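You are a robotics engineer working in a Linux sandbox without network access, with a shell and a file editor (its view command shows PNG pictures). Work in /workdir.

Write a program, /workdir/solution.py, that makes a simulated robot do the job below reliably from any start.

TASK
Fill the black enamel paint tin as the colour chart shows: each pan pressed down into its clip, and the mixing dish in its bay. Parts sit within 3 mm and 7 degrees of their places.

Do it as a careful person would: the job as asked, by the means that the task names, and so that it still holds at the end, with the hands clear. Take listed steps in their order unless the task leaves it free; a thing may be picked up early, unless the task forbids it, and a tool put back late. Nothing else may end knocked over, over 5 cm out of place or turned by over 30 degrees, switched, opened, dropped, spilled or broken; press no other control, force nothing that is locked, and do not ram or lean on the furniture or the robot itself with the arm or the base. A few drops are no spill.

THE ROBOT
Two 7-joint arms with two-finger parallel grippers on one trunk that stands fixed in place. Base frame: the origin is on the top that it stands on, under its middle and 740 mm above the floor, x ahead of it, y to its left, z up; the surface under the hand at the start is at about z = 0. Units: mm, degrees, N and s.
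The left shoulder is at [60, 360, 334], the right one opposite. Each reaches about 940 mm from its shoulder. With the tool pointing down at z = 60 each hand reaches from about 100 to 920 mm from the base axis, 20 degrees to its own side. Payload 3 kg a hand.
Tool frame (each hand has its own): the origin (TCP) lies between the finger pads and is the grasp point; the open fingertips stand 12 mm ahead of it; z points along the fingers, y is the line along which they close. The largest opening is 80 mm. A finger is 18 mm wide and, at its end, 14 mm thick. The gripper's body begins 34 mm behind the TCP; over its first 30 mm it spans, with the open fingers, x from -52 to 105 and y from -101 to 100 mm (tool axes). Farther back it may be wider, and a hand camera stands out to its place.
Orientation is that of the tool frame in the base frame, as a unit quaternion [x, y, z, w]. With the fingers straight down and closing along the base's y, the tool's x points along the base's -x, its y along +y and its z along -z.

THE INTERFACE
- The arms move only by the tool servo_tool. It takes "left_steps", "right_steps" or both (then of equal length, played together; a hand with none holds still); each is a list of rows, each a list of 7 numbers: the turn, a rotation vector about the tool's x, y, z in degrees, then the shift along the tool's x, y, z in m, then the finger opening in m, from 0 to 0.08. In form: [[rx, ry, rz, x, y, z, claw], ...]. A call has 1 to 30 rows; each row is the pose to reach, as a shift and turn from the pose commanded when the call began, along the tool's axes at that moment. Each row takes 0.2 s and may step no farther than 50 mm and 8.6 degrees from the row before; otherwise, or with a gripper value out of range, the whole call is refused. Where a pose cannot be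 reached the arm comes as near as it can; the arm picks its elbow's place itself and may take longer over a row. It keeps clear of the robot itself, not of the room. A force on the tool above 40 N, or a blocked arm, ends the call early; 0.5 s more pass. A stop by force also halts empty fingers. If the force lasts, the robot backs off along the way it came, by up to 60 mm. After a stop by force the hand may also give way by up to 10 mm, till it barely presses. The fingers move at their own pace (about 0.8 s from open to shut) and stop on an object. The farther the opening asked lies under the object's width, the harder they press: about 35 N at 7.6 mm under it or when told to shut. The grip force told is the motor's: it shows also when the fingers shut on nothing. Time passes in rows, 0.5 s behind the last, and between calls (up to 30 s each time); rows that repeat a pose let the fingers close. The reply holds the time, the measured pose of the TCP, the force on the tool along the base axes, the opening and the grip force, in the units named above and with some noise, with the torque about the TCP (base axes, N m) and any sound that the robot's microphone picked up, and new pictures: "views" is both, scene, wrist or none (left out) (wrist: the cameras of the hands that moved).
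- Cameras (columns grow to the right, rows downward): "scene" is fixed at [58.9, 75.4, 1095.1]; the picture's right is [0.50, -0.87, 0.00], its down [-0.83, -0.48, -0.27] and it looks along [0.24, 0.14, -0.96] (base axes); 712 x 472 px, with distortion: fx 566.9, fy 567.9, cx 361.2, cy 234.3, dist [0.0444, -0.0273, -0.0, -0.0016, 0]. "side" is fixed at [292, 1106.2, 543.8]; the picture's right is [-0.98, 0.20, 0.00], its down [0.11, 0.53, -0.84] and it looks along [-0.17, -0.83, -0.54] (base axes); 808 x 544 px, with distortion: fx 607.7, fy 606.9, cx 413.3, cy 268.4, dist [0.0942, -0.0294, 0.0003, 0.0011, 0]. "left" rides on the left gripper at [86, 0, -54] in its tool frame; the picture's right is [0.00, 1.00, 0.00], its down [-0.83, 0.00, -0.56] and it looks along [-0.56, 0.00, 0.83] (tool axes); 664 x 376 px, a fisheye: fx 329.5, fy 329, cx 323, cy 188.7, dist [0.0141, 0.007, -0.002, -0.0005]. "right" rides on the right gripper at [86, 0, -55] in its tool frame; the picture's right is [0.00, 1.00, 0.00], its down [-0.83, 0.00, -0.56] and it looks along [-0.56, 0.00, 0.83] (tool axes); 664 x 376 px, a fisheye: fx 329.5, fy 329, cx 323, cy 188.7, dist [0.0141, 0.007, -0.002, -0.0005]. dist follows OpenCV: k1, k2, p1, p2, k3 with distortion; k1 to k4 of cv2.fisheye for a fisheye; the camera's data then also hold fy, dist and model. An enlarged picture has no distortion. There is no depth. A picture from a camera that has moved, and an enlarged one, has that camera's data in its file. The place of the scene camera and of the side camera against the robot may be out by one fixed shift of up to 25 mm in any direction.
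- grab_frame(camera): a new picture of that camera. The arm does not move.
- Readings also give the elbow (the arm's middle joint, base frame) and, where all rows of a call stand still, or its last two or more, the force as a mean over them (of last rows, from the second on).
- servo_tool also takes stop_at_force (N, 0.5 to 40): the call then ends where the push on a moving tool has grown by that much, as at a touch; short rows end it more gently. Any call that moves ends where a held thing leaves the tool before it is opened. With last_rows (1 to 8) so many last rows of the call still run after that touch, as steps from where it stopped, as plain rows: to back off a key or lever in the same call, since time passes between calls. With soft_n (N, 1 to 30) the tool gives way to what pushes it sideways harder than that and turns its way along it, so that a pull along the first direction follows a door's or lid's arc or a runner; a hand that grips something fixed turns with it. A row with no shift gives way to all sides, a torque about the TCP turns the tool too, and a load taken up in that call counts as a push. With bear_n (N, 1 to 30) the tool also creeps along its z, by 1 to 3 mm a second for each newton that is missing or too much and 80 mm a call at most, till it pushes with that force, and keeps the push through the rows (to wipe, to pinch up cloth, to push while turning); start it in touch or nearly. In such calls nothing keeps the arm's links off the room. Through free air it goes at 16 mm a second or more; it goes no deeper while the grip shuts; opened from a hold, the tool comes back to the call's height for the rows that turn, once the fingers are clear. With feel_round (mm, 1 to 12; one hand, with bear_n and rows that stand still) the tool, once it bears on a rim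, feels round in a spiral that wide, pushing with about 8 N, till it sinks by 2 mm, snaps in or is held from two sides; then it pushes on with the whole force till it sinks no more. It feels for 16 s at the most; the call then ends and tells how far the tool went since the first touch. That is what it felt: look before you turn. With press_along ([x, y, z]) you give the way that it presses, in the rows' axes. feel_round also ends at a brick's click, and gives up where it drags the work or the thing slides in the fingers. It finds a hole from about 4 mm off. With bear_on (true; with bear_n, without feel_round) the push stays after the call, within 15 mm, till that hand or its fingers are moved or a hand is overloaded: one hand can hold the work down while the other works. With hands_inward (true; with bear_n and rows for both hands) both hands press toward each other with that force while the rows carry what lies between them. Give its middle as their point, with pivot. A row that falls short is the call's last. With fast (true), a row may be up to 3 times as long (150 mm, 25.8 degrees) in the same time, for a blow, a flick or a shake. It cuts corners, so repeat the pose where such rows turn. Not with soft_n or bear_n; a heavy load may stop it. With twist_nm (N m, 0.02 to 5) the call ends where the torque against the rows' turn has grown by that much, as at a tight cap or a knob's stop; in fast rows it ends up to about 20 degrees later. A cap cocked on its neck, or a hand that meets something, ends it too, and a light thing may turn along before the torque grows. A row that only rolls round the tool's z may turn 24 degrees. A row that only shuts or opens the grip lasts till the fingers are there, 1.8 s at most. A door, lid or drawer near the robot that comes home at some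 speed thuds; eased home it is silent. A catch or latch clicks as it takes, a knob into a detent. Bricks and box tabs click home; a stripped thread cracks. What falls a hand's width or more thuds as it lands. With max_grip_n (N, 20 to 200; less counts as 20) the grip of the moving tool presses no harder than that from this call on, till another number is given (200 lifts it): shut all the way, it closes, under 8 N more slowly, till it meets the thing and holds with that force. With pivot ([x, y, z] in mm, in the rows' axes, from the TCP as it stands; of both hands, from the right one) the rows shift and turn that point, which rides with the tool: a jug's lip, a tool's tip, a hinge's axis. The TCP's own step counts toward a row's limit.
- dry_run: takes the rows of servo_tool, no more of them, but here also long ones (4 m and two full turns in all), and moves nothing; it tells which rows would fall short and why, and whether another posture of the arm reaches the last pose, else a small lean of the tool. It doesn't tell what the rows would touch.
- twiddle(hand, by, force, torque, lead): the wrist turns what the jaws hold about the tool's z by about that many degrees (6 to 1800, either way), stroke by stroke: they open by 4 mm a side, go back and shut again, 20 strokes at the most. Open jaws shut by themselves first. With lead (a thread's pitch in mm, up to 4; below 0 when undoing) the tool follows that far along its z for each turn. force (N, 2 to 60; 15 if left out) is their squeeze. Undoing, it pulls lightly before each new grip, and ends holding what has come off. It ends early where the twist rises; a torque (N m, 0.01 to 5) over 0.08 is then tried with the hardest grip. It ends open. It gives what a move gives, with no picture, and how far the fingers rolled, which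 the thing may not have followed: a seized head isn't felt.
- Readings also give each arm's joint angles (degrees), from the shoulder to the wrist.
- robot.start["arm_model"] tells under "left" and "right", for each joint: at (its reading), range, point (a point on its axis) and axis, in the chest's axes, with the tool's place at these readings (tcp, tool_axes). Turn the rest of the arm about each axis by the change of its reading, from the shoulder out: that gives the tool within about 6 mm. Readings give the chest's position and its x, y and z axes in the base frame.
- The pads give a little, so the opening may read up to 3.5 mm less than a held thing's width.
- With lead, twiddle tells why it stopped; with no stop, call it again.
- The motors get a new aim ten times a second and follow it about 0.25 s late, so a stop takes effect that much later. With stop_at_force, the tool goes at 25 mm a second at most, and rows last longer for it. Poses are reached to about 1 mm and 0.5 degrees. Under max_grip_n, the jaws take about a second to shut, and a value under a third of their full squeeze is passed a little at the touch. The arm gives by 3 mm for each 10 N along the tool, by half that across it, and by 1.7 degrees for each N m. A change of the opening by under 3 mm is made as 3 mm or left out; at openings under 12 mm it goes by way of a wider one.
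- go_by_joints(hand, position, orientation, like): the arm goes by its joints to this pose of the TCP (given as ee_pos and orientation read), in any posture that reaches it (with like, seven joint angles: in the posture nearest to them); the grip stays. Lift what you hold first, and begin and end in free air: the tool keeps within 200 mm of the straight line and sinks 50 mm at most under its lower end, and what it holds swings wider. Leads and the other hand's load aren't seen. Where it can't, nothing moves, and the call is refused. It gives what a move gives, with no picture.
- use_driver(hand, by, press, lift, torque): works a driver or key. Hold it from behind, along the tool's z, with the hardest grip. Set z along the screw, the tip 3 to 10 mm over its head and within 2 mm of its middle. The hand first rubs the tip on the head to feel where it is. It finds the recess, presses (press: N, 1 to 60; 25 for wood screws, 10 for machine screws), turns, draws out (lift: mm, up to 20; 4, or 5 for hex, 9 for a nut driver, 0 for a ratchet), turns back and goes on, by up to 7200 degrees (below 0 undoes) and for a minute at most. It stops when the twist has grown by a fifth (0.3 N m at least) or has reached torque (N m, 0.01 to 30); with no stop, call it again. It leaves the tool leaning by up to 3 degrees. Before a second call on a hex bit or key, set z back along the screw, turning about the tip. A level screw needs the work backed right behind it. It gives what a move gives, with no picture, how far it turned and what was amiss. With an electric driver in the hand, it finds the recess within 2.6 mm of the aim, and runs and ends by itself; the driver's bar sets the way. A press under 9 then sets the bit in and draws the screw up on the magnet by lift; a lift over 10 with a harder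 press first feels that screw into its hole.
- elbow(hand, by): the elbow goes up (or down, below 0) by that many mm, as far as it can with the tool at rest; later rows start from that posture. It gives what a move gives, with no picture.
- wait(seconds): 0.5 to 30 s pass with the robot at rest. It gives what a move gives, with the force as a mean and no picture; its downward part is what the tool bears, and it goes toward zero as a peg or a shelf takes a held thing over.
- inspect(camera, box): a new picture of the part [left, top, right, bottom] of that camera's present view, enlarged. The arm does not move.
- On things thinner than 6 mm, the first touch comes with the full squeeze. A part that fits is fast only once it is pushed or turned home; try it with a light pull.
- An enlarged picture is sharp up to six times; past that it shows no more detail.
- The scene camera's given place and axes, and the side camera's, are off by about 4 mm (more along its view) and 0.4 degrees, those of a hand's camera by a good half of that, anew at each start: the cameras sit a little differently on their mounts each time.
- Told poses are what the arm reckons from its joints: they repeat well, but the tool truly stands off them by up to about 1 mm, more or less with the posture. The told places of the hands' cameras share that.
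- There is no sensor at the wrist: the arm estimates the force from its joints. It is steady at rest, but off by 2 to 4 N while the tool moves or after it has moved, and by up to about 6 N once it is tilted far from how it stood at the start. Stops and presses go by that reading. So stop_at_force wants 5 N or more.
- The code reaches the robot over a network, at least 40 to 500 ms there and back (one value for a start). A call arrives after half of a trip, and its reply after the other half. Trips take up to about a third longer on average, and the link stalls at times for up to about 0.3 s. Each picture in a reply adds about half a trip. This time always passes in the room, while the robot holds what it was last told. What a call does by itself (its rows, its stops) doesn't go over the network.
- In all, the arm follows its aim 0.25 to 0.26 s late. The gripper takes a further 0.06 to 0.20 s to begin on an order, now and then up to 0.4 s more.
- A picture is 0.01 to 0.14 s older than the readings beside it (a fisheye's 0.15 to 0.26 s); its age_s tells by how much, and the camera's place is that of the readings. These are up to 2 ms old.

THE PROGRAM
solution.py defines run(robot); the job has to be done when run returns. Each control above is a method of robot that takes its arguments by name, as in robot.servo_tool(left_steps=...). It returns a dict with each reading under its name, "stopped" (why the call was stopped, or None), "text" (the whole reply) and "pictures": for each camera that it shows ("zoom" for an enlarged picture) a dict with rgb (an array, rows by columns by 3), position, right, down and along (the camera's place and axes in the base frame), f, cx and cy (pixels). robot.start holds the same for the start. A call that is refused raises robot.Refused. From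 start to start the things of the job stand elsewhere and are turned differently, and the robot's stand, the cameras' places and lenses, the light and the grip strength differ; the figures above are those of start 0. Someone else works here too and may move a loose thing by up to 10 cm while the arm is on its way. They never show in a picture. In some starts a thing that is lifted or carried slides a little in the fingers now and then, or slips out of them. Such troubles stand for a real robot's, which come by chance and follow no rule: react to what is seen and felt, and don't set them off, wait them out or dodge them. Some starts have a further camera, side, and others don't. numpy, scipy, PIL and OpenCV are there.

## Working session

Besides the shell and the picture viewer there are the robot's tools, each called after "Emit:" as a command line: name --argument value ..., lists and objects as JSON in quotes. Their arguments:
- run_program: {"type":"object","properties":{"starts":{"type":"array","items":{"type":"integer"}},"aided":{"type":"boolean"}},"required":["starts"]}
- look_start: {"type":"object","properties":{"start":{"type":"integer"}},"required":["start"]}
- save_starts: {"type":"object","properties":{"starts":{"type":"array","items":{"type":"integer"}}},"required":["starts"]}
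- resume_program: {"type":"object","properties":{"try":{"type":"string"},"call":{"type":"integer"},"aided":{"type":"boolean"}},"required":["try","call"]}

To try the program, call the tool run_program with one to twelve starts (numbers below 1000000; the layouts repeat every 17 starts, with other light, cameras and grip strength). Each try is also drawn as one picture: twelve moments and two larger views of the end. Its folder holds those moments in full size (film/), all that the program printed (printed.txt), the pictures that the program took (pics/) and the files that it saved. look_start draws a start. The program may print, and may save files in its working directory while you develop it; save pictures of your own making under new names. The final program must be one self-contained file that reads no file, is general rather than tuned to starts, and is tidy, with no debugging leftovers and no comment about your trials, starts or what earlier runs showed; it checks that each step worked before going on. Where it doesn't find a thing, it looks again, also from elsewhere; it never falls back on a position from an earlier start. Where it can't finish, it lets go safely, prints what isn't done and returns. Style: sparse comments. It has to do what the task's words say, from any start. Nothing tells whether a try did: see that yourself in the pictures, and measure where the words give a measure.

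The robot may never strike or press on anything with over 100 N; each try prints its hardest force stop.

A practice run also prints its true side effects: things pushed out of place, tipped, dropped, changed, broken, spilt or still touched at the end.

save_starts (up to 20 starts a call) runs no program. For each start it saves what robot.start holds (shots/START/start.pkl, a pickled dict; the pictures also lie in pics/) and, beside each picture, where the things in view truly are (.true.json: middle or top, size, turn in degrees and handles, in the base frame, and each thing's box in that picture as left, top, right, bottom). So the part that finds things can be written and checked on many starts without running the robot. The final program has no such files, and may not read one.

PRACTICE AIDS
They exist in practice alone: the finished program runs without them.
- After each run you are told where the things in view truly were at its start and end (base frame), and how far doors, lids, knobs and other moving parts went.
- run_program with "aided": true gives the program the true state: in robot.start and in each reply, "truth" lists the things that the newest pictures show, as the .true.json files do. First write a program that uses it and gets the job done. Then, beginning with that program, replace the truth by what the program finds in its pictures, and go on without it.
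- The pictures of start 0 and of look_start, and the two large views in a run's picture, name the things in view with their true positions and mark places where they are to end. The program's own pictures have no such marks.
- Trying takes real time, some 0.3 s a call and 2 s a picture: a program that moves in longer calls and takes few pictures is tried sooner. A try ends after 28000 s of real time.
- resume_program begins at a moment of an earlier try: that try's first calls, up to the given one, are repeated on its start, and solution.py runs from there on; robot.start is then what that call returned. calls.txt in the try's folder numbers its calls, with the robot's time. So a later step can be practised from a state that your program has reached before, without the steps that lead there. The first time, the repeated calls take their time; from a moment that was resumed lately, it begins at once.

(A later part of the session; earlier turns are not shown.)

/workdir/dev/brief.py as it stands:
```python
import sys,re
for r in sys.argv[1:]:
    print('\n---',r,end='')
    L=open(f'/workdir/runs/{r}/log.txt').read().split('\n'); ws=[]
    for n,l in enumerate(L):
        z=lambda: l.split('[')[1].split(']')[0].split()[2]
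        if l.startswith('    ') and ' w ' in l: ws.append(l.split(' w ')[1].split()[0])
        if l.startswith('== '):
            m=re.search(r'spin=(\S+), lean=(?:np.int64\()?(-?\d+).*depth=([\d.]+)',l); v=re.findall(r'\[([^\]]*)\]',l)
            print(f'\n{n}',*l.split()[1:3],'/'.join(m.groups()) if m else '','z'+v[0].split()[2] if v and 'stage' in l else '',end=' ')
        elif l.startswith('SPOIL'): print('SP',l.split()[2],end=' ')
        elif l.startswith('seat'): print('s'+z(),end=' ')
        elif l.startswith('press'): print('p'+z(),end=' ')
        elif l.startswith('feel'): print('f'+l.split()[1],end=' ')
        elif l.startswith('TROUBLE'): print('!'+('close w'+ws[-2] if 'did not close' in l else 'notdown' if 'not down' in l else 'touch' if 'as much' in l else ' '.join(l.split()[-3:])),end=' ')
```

```bash
cd /workdir && sed -n '342,$p' runs/037_start5/log.txt | grep -v "^    \|^picture" | cut -c1-170 | head -20; echo; sed -n 745,770p runs/037_start1/log.txt | sed -E 's/ q .* F/ F/' | cut -c1-130; python3 dev/brief.py 031_start{133,136,138,139,141,148} | grep "stage None" | cut -d' ' -f4- | tr '\n' '|'; cat dev/crop.py | head -12; python3 dev/crop.py 037_start5 "117,271,10" 90
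```

```text
== direct 13 right Grasp(spin=0, lean=-20, shift=-3, depth=5.2, margin=4.0) 28 [184.3 313.1   0. ]
sight [184.3 313.1   0. ] [174.6  307.41  -0.94] 167.7 20 0.73
TROUBLE there is no room for the fingers 
find tin 0.57 [304.8 157.2   0.7]
   old 229 0.58 new 229 0.58
sight [176.1 307.2   0. ] [176.5  307.83   0.  ] 171.7 20 0.02
find tin 0.56 [306.5 154.4   1.8]
   old 296 0.57 new 296 0.57
check [0.06 0.03 0.06 0.03 0.02] True

    1062.4 r [367.9 300.6  64. ] w 29.4 F [2.8, 1.1, -0.6]  
    1065.2 r [282.8 249.6  65.2] w 29.4 F [4.9, 0.6, -0.7]  
picture 218 right zoom
held 0.0 0.77 0.77 
picture 219 right zoom
tin [310.15 162.54   0.  ] -87.29 22 0.76
SPOIL 8 3.0
    1068.1 r [280.3 264.6  46.7] w 29.4 F [3.4, 0.4, 0.1]  
    1072.0 r [280.3 264.7  34.1] w 29.4 F [2.9, 1.6, 1.1] stopped in row 16 (right hand): the force on the tool changed by as much
seat 8 [0.06 0.02 4.17]
    1075.7 r [280.  266.4  31.2] w 29.4 F [3.2, 1.1, 0.6] stopped in row 15 (right hand): the force on the tool changed by as much
seat 16 [-0.24  1.72  1.27]
    1079.9 r [280.3 267.   30.3] w 29.4 F [0.4, -1.9, 23.5]  
seat 26 [0.06 2.32 0.37]
    1081.6 r [280.  266.2  30.5] w 29.4 F [2.8, 5.1, 2.4]  
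    1083.3 r [280.7 265.3  30.4] w 35.6 F [3.8, 0.8, -0.7]  
    1084.7 r [280.3 265.2  41.6] w 35.6 F [3.9, 0.4, -0.6]  
    1085.8 r [280.3 265.3  41.6] w 15.5 F [4.0, 0.4, -0.6]  
    1087.0 r [280.2 269.2  43.9] w 15.5 F [4.1, 0.4, -0.8]  
    1091.9 r [279.3 270.2  35.9] w 15.5 F [3.6, 2.6, 3.4] stopped in row 21 (right hand): the force on the tool changed by as much
press 15 [-0.77  1.96  0.77]
    1095.9 r [280.1 273.   34.8] w 15.5 F [2.5, 6.1, 20.6]  
press 24 [ 0.03  4.76 -0.33]
    1097.8 r [280.4 268.3  44.1] w 15.5 F [3.8, -0.1, -0.2]  
    1098.8 r [280.  265.6  43.9] w 15.5 F [3.0, 1.6, -1.2]  
    1100.1 r [281.3 245.5  64.9] w 15.5 F [3.7, 0.9, -0.6]  
90/-20/3.0 z10.7 |0/-10/5.2 z10. |90/0/3.0 z10.4 |90/0/3.0 z10. |90/0/3.0 z6.3 !to the part |180/0/5.2 z10. |90/0/3.0 z10. |120/20/3.0 z10.2 !close w11.3 |90/-10/3.0 z10.9 |90/0/3.0 z12.4 !close w11.3 |0/0/5.2 z9. |0/0/5.2 z10. |270/10/5.2 z11.8 |0/0/5.2 z11.9 |180/0/5.2 z10.4 |270/0/3.0 z10. |165/20/3.0 z10. !to the part |0/-10/5.2 z12.1 |180/30/5.2 z10. |90/0/5.2 z11. |180/0/5.2 z10. |90/0/3.0 z10. |# crop.py RUN "x,y,z" half_mm "ks" : crops round a world point
import sys; sys.path.insert(0,'/workdir/dev')
from kv import *
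S=loadsrc('30'); run=sys.argv[1]; p=np.array(eval(sys.argv[2]),float); h=float(sys.argv[3]); ims=[]
for k in eval(sys.argv[4]):
    v=kload(S,f'/workdir/runs/{run}/k{k:03d}.pkl')
    c=v.pixels(p[None])[0]; r=np.linalg.norm(v.pixels((p+v.axes[:,0]*h)[None])[0]-c)
    M=np.array([[200/r,0,200-c[0]*200/r],[0,200/r,200-c[1]*200/r]])
    im=cv2.warpAffine(v.rgb,M,(400,400),flags=cv2.INTER_CUBIC)[...,::-1].copy(); cv2.putText(im,str(k),(4,24),0,.8,(0,255,255),2); ims.append(im)
mont(ims,'/workdir/v/t.png',min(3,len(ims)),400)Traceback (most recent call last):
  File "/workdir/dev/crop.py", line 5, in <module>
    for k in eval(sys.argv[4]):
                  ~~~~~~~~^^^
IndexError: list index out of range
```

View /workdir/v/t.png

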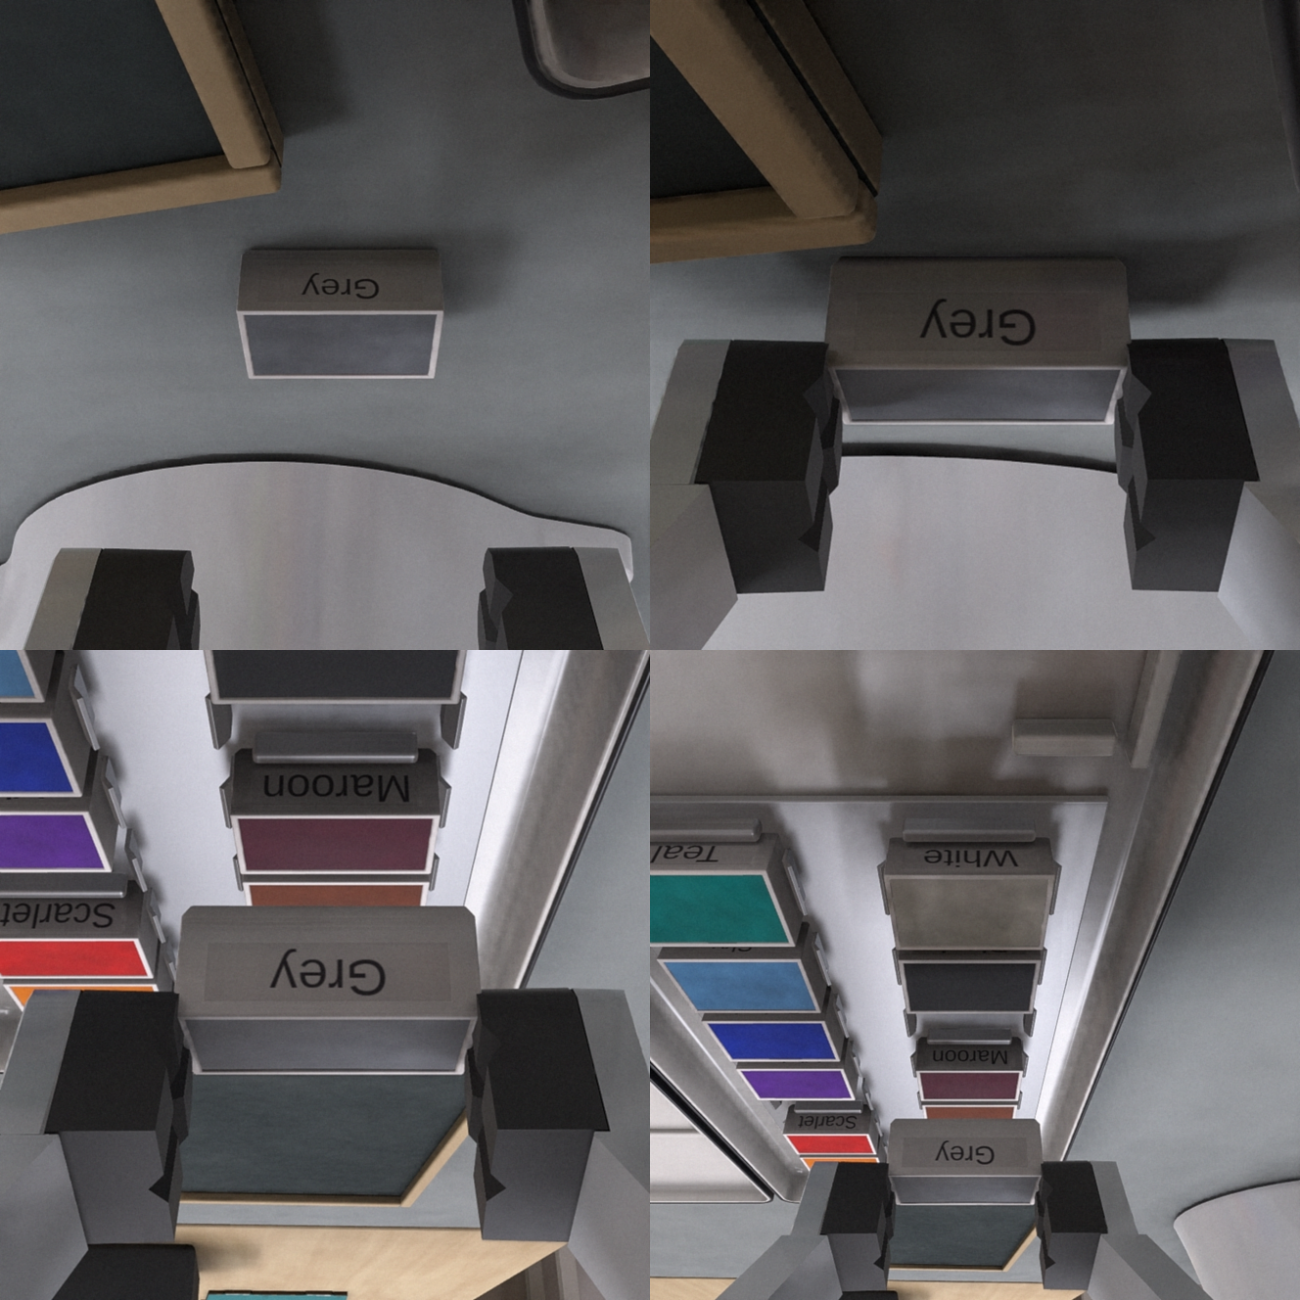

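```bash
cd /workdir && cat src/90_job.py && cat dev/final.sh dev/build.sh && wc -l src/*
```

```text
# ---------------------------------------------------------------- the job

NAMES = [f'pan {k + 1} of the {row} row' for row in ('upper', 'lower') for k in range(8)] + ['the dish']
NUDGES = [(0, 0), (0, 0), (0.9, 0), (-0.9, 0), (0, 1.2), (0, -1.2), (1.8, 0), (-1.8, 0)]


class Job:
    def __init__(self, robot):
        self.bench = Bench(robot)
        self.planner = Planner(self.bench)
        self.attempt = None
        self.tries, self.felt = Counter(), {}

    def approach(self, hand, reaches):
        self.bench.use(hand)
        for reach in reaches[:6]:
            if not self.bench.room.was_refused(hand.arm, reach.posture) and hand.travel(reach.posture):
                return reach.choice
        raise Trouble('there is no way to get there')

    def has_room(self, hand, tool, opening, ignore):
        gaps = self.bench.room.hand_gaps([tool, tool.moved(12 * UP)], opening, (ignore,))
        return gaps.min() > -0.3 and hand.reaches(tool)

    def come_down(self, hand, part, picks):
        """Goes over a part, measures it and gives the tool's pose for the grasp."""
        opening = picks[0].choice.opening(part)
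        hand.grip(opening)
        self.attempt = (hand.name, picks[0].choice.tool(part, part.pose))
        grasp = self.approach(hand, [pick for pick in picks if pick.choice.opening(part) == opening])
        self.attempt = (hand.name, grasp.tool(part, part.pose))
        if not part.stray:
            self.bench.sight(hand, part)
        for shift in (0, 1.5, -1.5):
            tool = replace(grasp, shift=grasp.shift + shift).tool(part, part.pose)
            if self.has_room(hand, tool, opening, part):
                hand.move(tool.moved(12 * UP), hold=1)
                return tool
        raise Trouble('there is no room for the fingers')

    def pick(self, hand, part, picks):
        tool, span = self.come_down(hand, part, picks), part.span(picks[0].choice.spin)
        hand.move(tool, 2, hold=1, stop_at_force=7)
        log('there', (hand.tool.centre - tool.centre).round(2))
        if norm(hand.tool.centre - tool.centre) > min(1.5 + self.planner.failed(hand, tool), 3):
            raise Trouble('the hand did not get to the part')
        hand.grip(max(span - 8, 0) if span < norm(part.size[:2]) else 10)
        if not hand.holds() or hand.width > span + 1.5 + 2 * part.stray:
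            hand.grip(span + 4)
            raise Trouble('the fingers did not close on the part')
        hand.take(part, tool.inverse() @ part.pose, span)
        self.bench.take_out(part)
        self.lift(hand, tool)

    def lift(self, hand, tool):
        hand.back_off(tool.moved(14 * UP), 4)
        hand.move(hover(tool))
        if hand.part and not hand.holds():
            raise Trouble('the part was lost')

    def carry(self, hand, poses, ignore=()):
        """Takes the held part over one of the poses and tells which."""
        tools = [pose @ hand.held.inverse() for pose in poses]
        choice = self.approach(hand, self.planner.reaches(hand, tools, hand.span + 5, ignore))
        self.attempt = (hand.name, tools[choice])
        if not hand.holds():
            raise Trouble('the part was lost')
        return choice

    def release(self, hand):
        """Eases off any push, lets go and lifts the fingers clear."""
        rest = Pose(hand.aim.centre * [1, 1, 0] + hand.tool.centre[2] * UP, hand.aim.R)
        if rest.centre[2] > hand.aim.centre[2] + 1:
            hand.back_off(rest, 3)
        hand.grip(hand.span + 5)
        part, hand.part, pose = hand.part, None, hand.tool @ hand.held
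        middle = part.size[2] / 2 * UP
        part.pose = Pose(pose(middle) - middle, turn('z', yaw_of(pose.R)))
        self.bench.loose.append(part)
        self.bench.refresh()
        hand.back_off(rest.moved(12 * UP), 4)
        return rest

    def insert(self, hand, index):
        bench, part = self.bench, hand.part
        across = hand.span == part.size[0]
        poses = [bench.place(index).moved(DROP * across * UP, spin) for spin in LENGTHWISE]
        spin = LENGTHWISE[self.carry(hand, poses, ('tin',))]
        for count, nudge in enumerate(NUDGES):
            if index != BAY and hand.sight_held() < 0.5 and count:
                break
            bench.sight_tin(hand, index)
            seat = bench.place(index)
            tool = seat.moved(seat.R[:, :2] @ nudge, spin) @ hand.held.inverse()
            if not self.has_room(hand, tool.moved(DROP * across * UP), hand.span, 'tin'):
                raise Trouble('the place is out of reach')
            height = self.lower(hand, tool, (8,) if across or index == BAY else (8, 16, 26))
            if height < (DROP + 0.7 if across else 4.2 if index == BAY else 3.3):
                rest, part.stray = self.release(hand), True
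                self.press(hand, part, index, 0 if across else 16)
                bench.fill(index, part)
                return self.lift(hand, rest)
            self.lift(hand, tool.moved(3 * UP))
        raise Trouble('the part does not go in')

    def lower(self, hand, tool, forces):
        """Takes the held part down into its place, pushes it home and tells how far above it stays."""
        hand.move(tool.moved(17 * UP), hold=2)
        for force in forces:
            hand.glide(tool.moved(-0.45 * force * UP), 1.2 if force < 10 else 0.8, stop_at_force=force)
            height = hand.tool.centre[2] - tool.centre[2]
            log('seat', force, (hand.tool.centre - tool.centre).round(2))
            if not hand.holds():
                raise Trouble('the part was lost')
            if height > 8.5:
                raise Trouble('something lies in the place')
            if not 0.8 < height < 4.6:
                break
        return height

    def press(self, hand, part, index, opening):
        """Presses a part home with the fingertips and feels its height; one that stands on its clip isn't forced."""
        height = self.felt[index] = np.inf
        hand.grip(opening)
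        if hand.holds():
            hand.grip(45)
            raise Trouble('the part stands up between the fingers')
        touch = Pose(self.bench.place(index)(part.size[2] * UP) - tip(PAD @ hand.aim.R.T, 0.6), hand.aim.R)
        hand.move(touch.moved(9 * UP), 4)
        for force in (12,) if index == BAY else (15, 24, 30):
            hand.glide(touch.moved(-0.5 * force * UP), 0.8, stop_at_force=force)
            before, height = height, min(height, hand.tool.centre[2] - touch.centre[2])
            log('press', force, (hand.tool.centre - touch.centre).round(2))
            if not 0.45 < height < 5 or before - 0.25 < height < 1.3:
                break
        hand.back_off(touch.moved(9 * UP), 4)
        # A pan that leans on a divider is nearly down in its middle, but not at its edge.
        for edge in (touch.moved(side * self.bench.tin.R[:, 0]) for side in (-7, 7)):
            if index != BAY and 0.2 < height < 1.3:
                height = max(height, self.feel(hand, edge) - 0.5)
        self.felt[index] = height
        if not -2.5 < height < 1.3:
            raise Trouble('the part is not down in its place')

    def feel(self, hand, touch):
        """How far above a pose the fingertips meet something."""
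        hand.move(touch.moved(9 * UP), 4)
        hand.glide(touch.moved(-2 * UP), 1, stop_at_force=6)
        height = hand.tool.centre[2] - touch.centre[2]
        log('feel', round(height, 2))
        hand.back_off(touch.moved(9 * UP), 4)
        return height

    def set_down(self, hand, poses, becomes=None):
        part, askew = hand.part, hand.span == norm(hand.part.size[:2])
        tool = poses[self.carry(hand, poses)] @ hand.held.inverse()
        if not hand.reaches(tool):
            raise Trouble('the spot is out of reach')
        hand.move(tool.moved(26 * UP))
        hand.glide(tool.moved(-5 * UP), 1.5, stop_at_force=6)
        if hand.tool.centre[2] - tool.centre[2] > TRAY + 4.5:
            raise Trouble('something is in the way')
        rest = self.release(hand)
        part.shape = becomes or part.shape
        part.pose.centre[2] = TRAY * (rest.centre[2] - tool.centre[2] > TRAY - 1.5)
        self.lift(hand, rest)
        if askew or part.stray or part.shape is DISH:
            self.bench.look_about(part.pose.centre)

    def slide(self, hand, part, picks, way):
        """Draws a pan out of a tight spot under a fingertip."""
        tool = self.come_down(hand, part, picks)
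        if not hand.glide(tool.moved(-7 * UP), 1, stop_at_force=5):
            raise Trouble('the pan was not under the fingers')
        hand.move(Pose(tool.centre * [1, 1, 0] + (hand.tool.centre[2] - 2) * UP, tool.R), 1)
        pressing = way[0].inverse() @ hand.aim
        for pose in way[1:]:
            hand.move(pose @ pressing, 2)
        part.pose = way[-1] @ way[0].inverse() @ part.pose
        self.bench.refresh()
        self.lift(hand, hand.aim)
        self.bench.look_about((way[0].centre + way[-1].centre) / 2)
        if any(norm(other.pose.centre - way[0].centre) < 6 for other in self.bench.loose):
            raise Trouble('the pan did not follow')

    def press_home(self, hands, index, part):
        """Finishes a part that already lies in its place."""
        if index is None or index in self.felt or not self.bench.is_at(part, index, 3):
            return False
        opening, place = 16 * (index == BAY), self.bench.place(index)
        tools = [touch.tool(part, place) for touch in touches(LENGTHWISE if index == BAY else ANY_WAY, LEANING)]
        for hand in hands:
            if reaches := self.planner.reaches(hand, tools, opening, ('tin', part)):
                log('== press', index, hand.name)
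                self.tries[index] += 1
                hand.grip(opening)
                tool = tools[self.approach(hand, reaches)]
                hand.move(tool.moved(14 * UP))
                self.press(hand, part, index, opening)
                self.bench.fill(index, part)
                self.lift(hand, tool)
                return True
        return False

    def fit_directly(self, hands, parts, limit, leans, shifts=(0,)):
        for hand, (index, part) in product(hands, parts.items()):
            picks = self.planner.direct(hand, part, index, leans, shifts)
            if picks and picks[0].cost < limit:
                log('== direct', index, hand.name, picks[0].choice, round(picks[0].cost), part.pose.centre.round(1))
                self.tries[index] += 1
                self.felt.pop(index, None)
                self.pick(hand, part, picks)
                self.insert(hand, index)
                return True
        return False

    def bring_out(self, hands, index, part, limit):
        """Moves a part to where it is easier to take."""
        found = [(picks, hand) for hand in hands if (picks := self.planner.any_picks(hand, part))]
        for picks, hand in sorted(found, key=lambda pair: pair[0][0].cost):
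            grasp = picks[0].choice
            if picks[0].cost < limit and (pose := self.planner.staged(hand, part, index, grasp, min(limit, 60))):
                log('== stage', index, hand.name, grasp, round(picks[0].cost), part.pose.centre.round(1), pose.centre)
                self.tries[index] += 1
                self.pick(hand, part, [pick for pick in picks if pick.choice.lean == grasp.lean])
                self.set_down(hand, [pose, pose.moved(spin=180)])
                return True
        easiest = min((picks[0].cost for picks, _ in found), default=np.inf)
        if index == BAY or part.stray or easiest < (20 if self.tries[index] < 2 else 70):
            return False
        if plan := self.planner.slide(hands, part, limit + 5):
            hand, picks, way = plan
            log('== slide', index, hand.name, picks[0].choice, round(picks[0].cost), part.pose.centre.round(1), way[-1].centre.round())
            self.tries[index] += 1
            self.slide(hand, part, picks, way)
        return bool(plan)

    def rescue(self, hands, index, part):
        """Puts a stray down in the open, rolling it over if it is tumbled."""
        self.tries[index] += 1
        jammed = self.felt.get(index, 0) > 1 and self.bench.is_at(part, index, 5) and self.bench.missed(part.pose) < 3
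        part = self.bench.examine(part.pose.centre, 0.9, part if jammed else None)
        if not part:
            return True
        self.bench.misses.append(part.pose.centre)
        for hand in hands if part.shape in TUMBLED and self.planner.is_clear(part) else ():
            if plan := self.planner.roll(hand, part):
                log('== roll', hand.name, plan[0][0].choice, part.size, part.pose.centre.round(1), plan[1][0].centre.round())
                self.pick(hand, part, plan[0])
                self.set_down(hand, plan[1], TIPPED if part.shape is FLIPPED else PAN)
                return True
        return any(self.bring_out(hands, BAY if part.shape is DISH else None, part, limit) for limit in (30, 60, 130))

    def advance(self, hands, parts):
        """Does the easiest thing that brings one of the parts on; tells whether there was any."""
        return (self.fit_directly(hands, parts, 20, EASY) or self.fit_directly(hands, parts, 26, LEANING)
                or any(self.fit_directly(hands, parts, limit + 12, LEANING, (0, -3, 3))
                       or any(self.bring_out(hands, *item, limit) for item in parts.items())
                       for limit in (25, 45, 80, 130)))

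    def recover(self):
        """Lifts the hand, looks at where it was and puts down what it still holds."""
        bench, hand = self.bench, self.bench.hand
        spot, lost = hand.tool.centre, hand.part and not hand.holds()
        if lost:
            hand.part = None
        if spot[2] < 48:
            hand.back_off(hand.tool.moved(14 * UP), 4)
            hand.glide(hover(hand.aim.moved(-6 * UP)))
        if lost:
            source = hand.taken[1].centre
            bench.search(np.linspace(spot, source, int(norm(spot - source) / 120) + 2))
        elif bench.room.clutter:
            bench.look_about(spot)
        if hand.part:
            landings = list(islice(self.planner.landings(hand.part, bench.aside(spot, 100)), 5))
            self.set_down(hand, [Pose(landing, turn('z', yaw)) for landing in landings for yaw in range(0, 360, 45)])
            if bench.is_short():
                bench.examine(spot, 0.8)

    def step(self):
        """Does the next thing: strays first, the dish last. Tells whether there was any."""
        bench = self.bench
        if not bench.room.clutter:
            return False
        hands = sorted(bench.hands.values(), key=lambda hand: hand is not bench.hand)
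        todo = [(index, part) for index, part in [*bench.wanted().items(), *product([None], bench.nameless())]
                if self.tries[index] < (24 if index is None else 10)]
        if any(self.press_home(hands, *item) or self.rescue(hands, *item) for item in todo if item[1].stray):
            return True
        parts = {index: part for index, part in todo if not part.stray and not bench.is_covered(index)}
        dish = {BAY: parts.pop(BAY)} if BAY in parts else {}
        return self.advance(hands, parts) or self.advance(hands, dish)

    def rethink(self, attempt):
        """Looks again for whatever is missing or could not be reached."""
        bench = self.bench
        if not bench.room.clutter:
            return bench.survey(40 * attempt)
        for part in bench.wanted().values():
            bench.look_about(part.pose.centre)
        bench.search(bench.tin([[-60, 30, 0], [60, 30, 0], [0, 120, 0]]), max(0.95 - 0.08 * attempt, 0.8))
        bench.room.refused.clear()
        self.planner.failures.clear()

    def work(self):
        """Goes on till the tin is seen to be right or nothing more helps; gives the places still in doubt."""
        bench, idle, checks, troubles, troubled = self.bench, Counter(), 0, 0, False
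        while troubles < 30:
            try:
                if troubled:
                    self.recover()
                    troubled = False
                if self.step():
                    continue
                if (done := len(bench.filled)) < len(PLACES) and idle[done] < 4:
                    idle[done] += 1
                    self.rethink(idle[done] - 1)
                    continue
                faults, checks = bench.check(), checks + 1
                if not faults or checks > 2:
                    return faults
                bench.filled -= faults
                self.felt.clear()
                bench.look_about(bench.tin.centre)
            except Exception as trouble:
                log('TROUBLE', trouble, '' if isinstance(trouble, Trouble) else 'CRASH ' + traceback.format_exc())
                print(f'A step failed ({trouble}); looking again.')
                self.planner.failures += [self.attempt] * bool(self.attempt)
                self.attempt, troubled, troubles = None, True, troubles + 1
        return bench.filled

    def let_go(self):
        """Lowers whatever a hand still holds till it touches, and takes both hands away."""
        for hand in self.bench.hands.values():
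            with suppress(Trouble, hand.robot.Refused):
                if hand.part and hand.holds():
                    for _ in range(12):
                        if hand.glide(hand.aim.moved(-50 * UP), 2, stop_at_force=6):
                            break
                    self.lift(hand, self.release(hand))
        for hand in self.bench.hands.values():
            with suppress(Trouble, hand.robot.Refused):
                hand.park()


def run(robot):
    job = Job(robot)
    doubtful = job.work()
    job.let_go()
    missing = [name for index, name in enumerate(NAMES) if index not in job.bench.filled]
    if missing:
        print('Not in the tin:', ', '.join(missing))
    if doubtful:
        print('Put in, but not seen as the chart shows:', ', '.join(NAMES[index] for index in sorted(doubtful)))
    if not missing and not doubtful:
        print('The tin is filled as the chart shows.')
#!/bin/bash
# final build: the sources without their log lines
cd /workdir; cat src/*.py | grep -v -E '^\s*(if .*: )?(log|keep)\(' | python3 -c "import sys; sys.stdout.write(sys.stdin.read().rstrip()+'\n')" > ${1:-solution.py}; python3 -m py_compile ${1:-solution.py} && echo built final
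#!/bin/bash
# dev build: build.sh [extra main file]
cd /workdir; cat src/*.py dev/hooks.py "$@" > solution.py; python3 -m py_compile solution.py && echo built
    38 src/00_head.py
   160 src/10_body.py
   150 src/20_room.py
    58 src/30_camera.py
   128 src/35_shape.py
   215 src/40_things.py
    72 src/45_clutter.py
   188 src/60_hand.py
   361 src/70_bench.py
   261 src/80_plan.py
   357 src/90_job.py
  1988 total
```

```bash
cd /workdir && cat dev/main_tilt.py && cat dev/brief.py && cat dev/ed.py
```

```text
def run(robot):
    job = Job(robot); B = job.bench; B.survey(0); P = job.planner
    rng = np.random.default_rng(int(abs(B.tin.centre[0]) * 1000) + 3)
    first = int(rng.choice([0, 2, 8, 10])); chosen = list(range(first, first + 6))
    for i in range(17):
        if i not in chosen: job.tries[i] = 10
    leans = {i: int(rng.choice([-20, -20, -10, 10, 20, 30, 45])) for i in chosen}
    spoiled, now, plain_lower, plain_insert, plain_direct = set(), [None], job.lower, job.insert, P.direct
    def direct(hand, part, index, options, shifts=(0,), pose=None):
        if index not in spoiled and pose is None:
            if (k := plain_direct(hand, part, index, (leans[index],))) and k[0].cost < 35:
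                return [Reach(r.cost - 15, r.choice, r.posture) for r in k]
        return plain_direct(hand, part, index, options, shifts, pose)
    def insert(hand, index):
        now[0] = index; plain_insert(hand, index)
    def lower(hand, tool, forces):
        if now[0] in spoiled: return plain_lower(hand, tool, forces)
        spoiled.add(now[0]); off = rng.choice([-1, 1]) * rng.uniform(2.2, 3.4); log('SPOIL', now[0], round(off, 1))
        height = plain_lower(hand, tool.moved(B.tin.R[:, 0] * off), forces)
        return min(height, 3) if height < 5.2 else height
    job.lower, job.insert, P.direct = lower, insert, direct
    job.rethink = lambda attempt: B.lacking() and B.search(B.tin([[-60, 30, 0], [60, 30, 0], [0, 120, 0]]), max(0.95 - 0.08 * attempt, 0.8))
    try:
        print('chosen', chosen, 'doubt', job.work(), 'missing', [NAMES[i] for i in chosen if i not in B.filled])
    finally:
        job.let_go()
import sys,re
for r in sys.argv[1:]:
    print('\n---',r,end='')
    L=open(f'/workdir/runs/{r}/log.txt').read().split('\n'); ws=[]
    for n,l in enumerate(L):
        z=lambda: l.split('[')[1].split(']')[0].split()[2]
        if l.startswith('    ') and ' w ' in l: ws.append(l.split(' w ')[1].split()[0])
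        if l.startswith('== '):
            m=re.search(r'spin=(\S+), lean=(?:np.int64\()?(-?\d+).*depth=([\d.]+)',l); v=re.findall(r'\[([^\]]*)\]',l)
            print(f'\n{n}',*l.split()[1:3],'/'.join(m.groups()) if m else '','z'+v[0].split()[2] if v and 'stage' in l else '',end=' ')
        elif l.startswith('SPOIL'): print('SP',l.split()[2],end=' ')
        elif l.startswith('seat'): print('s'+z(),end=' ')
        elif l.startswith('press'): print('p'+z(),end=' ')
        elif l.startswith('feel'): print('f'+l.split()[1],end=' ')
        elif l.startswith('TROUBLE'): print('!'+('close w'+ws[-2] if 'did not close' in l else 'notdown' if 'not down' in l else 'touch' if 'as much' in l else ' '.join(l.split()[-3:])),end=' ')
import re
def sub(f,a,b):
    p='/workdir/src/'+f; s=open(p).read(); assert s.count(a)>=1,(f,a[:60]); open(p,'w').write(s.replace(a,b))
def fn(f,name,new):
    """replace a method/function (by name) with new text"""
    p='/workdir/src/'+f; s=open(p).read(); m=re.search(r'^( *)def '+name+r'\(',s,re.M); assert m,(f,name)
    e=re.search(r'\n\n+(?= {0,%d}\S)|\n*\Z'%len(m[1]),s[m.start():]); end=m.start()+e.start()
    open(p,'w').write(s[:m.start()]+new.strip('\n')+s[end:] if new.strip() else s[:m.start()].rstrip('\n')+s[end:])
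```

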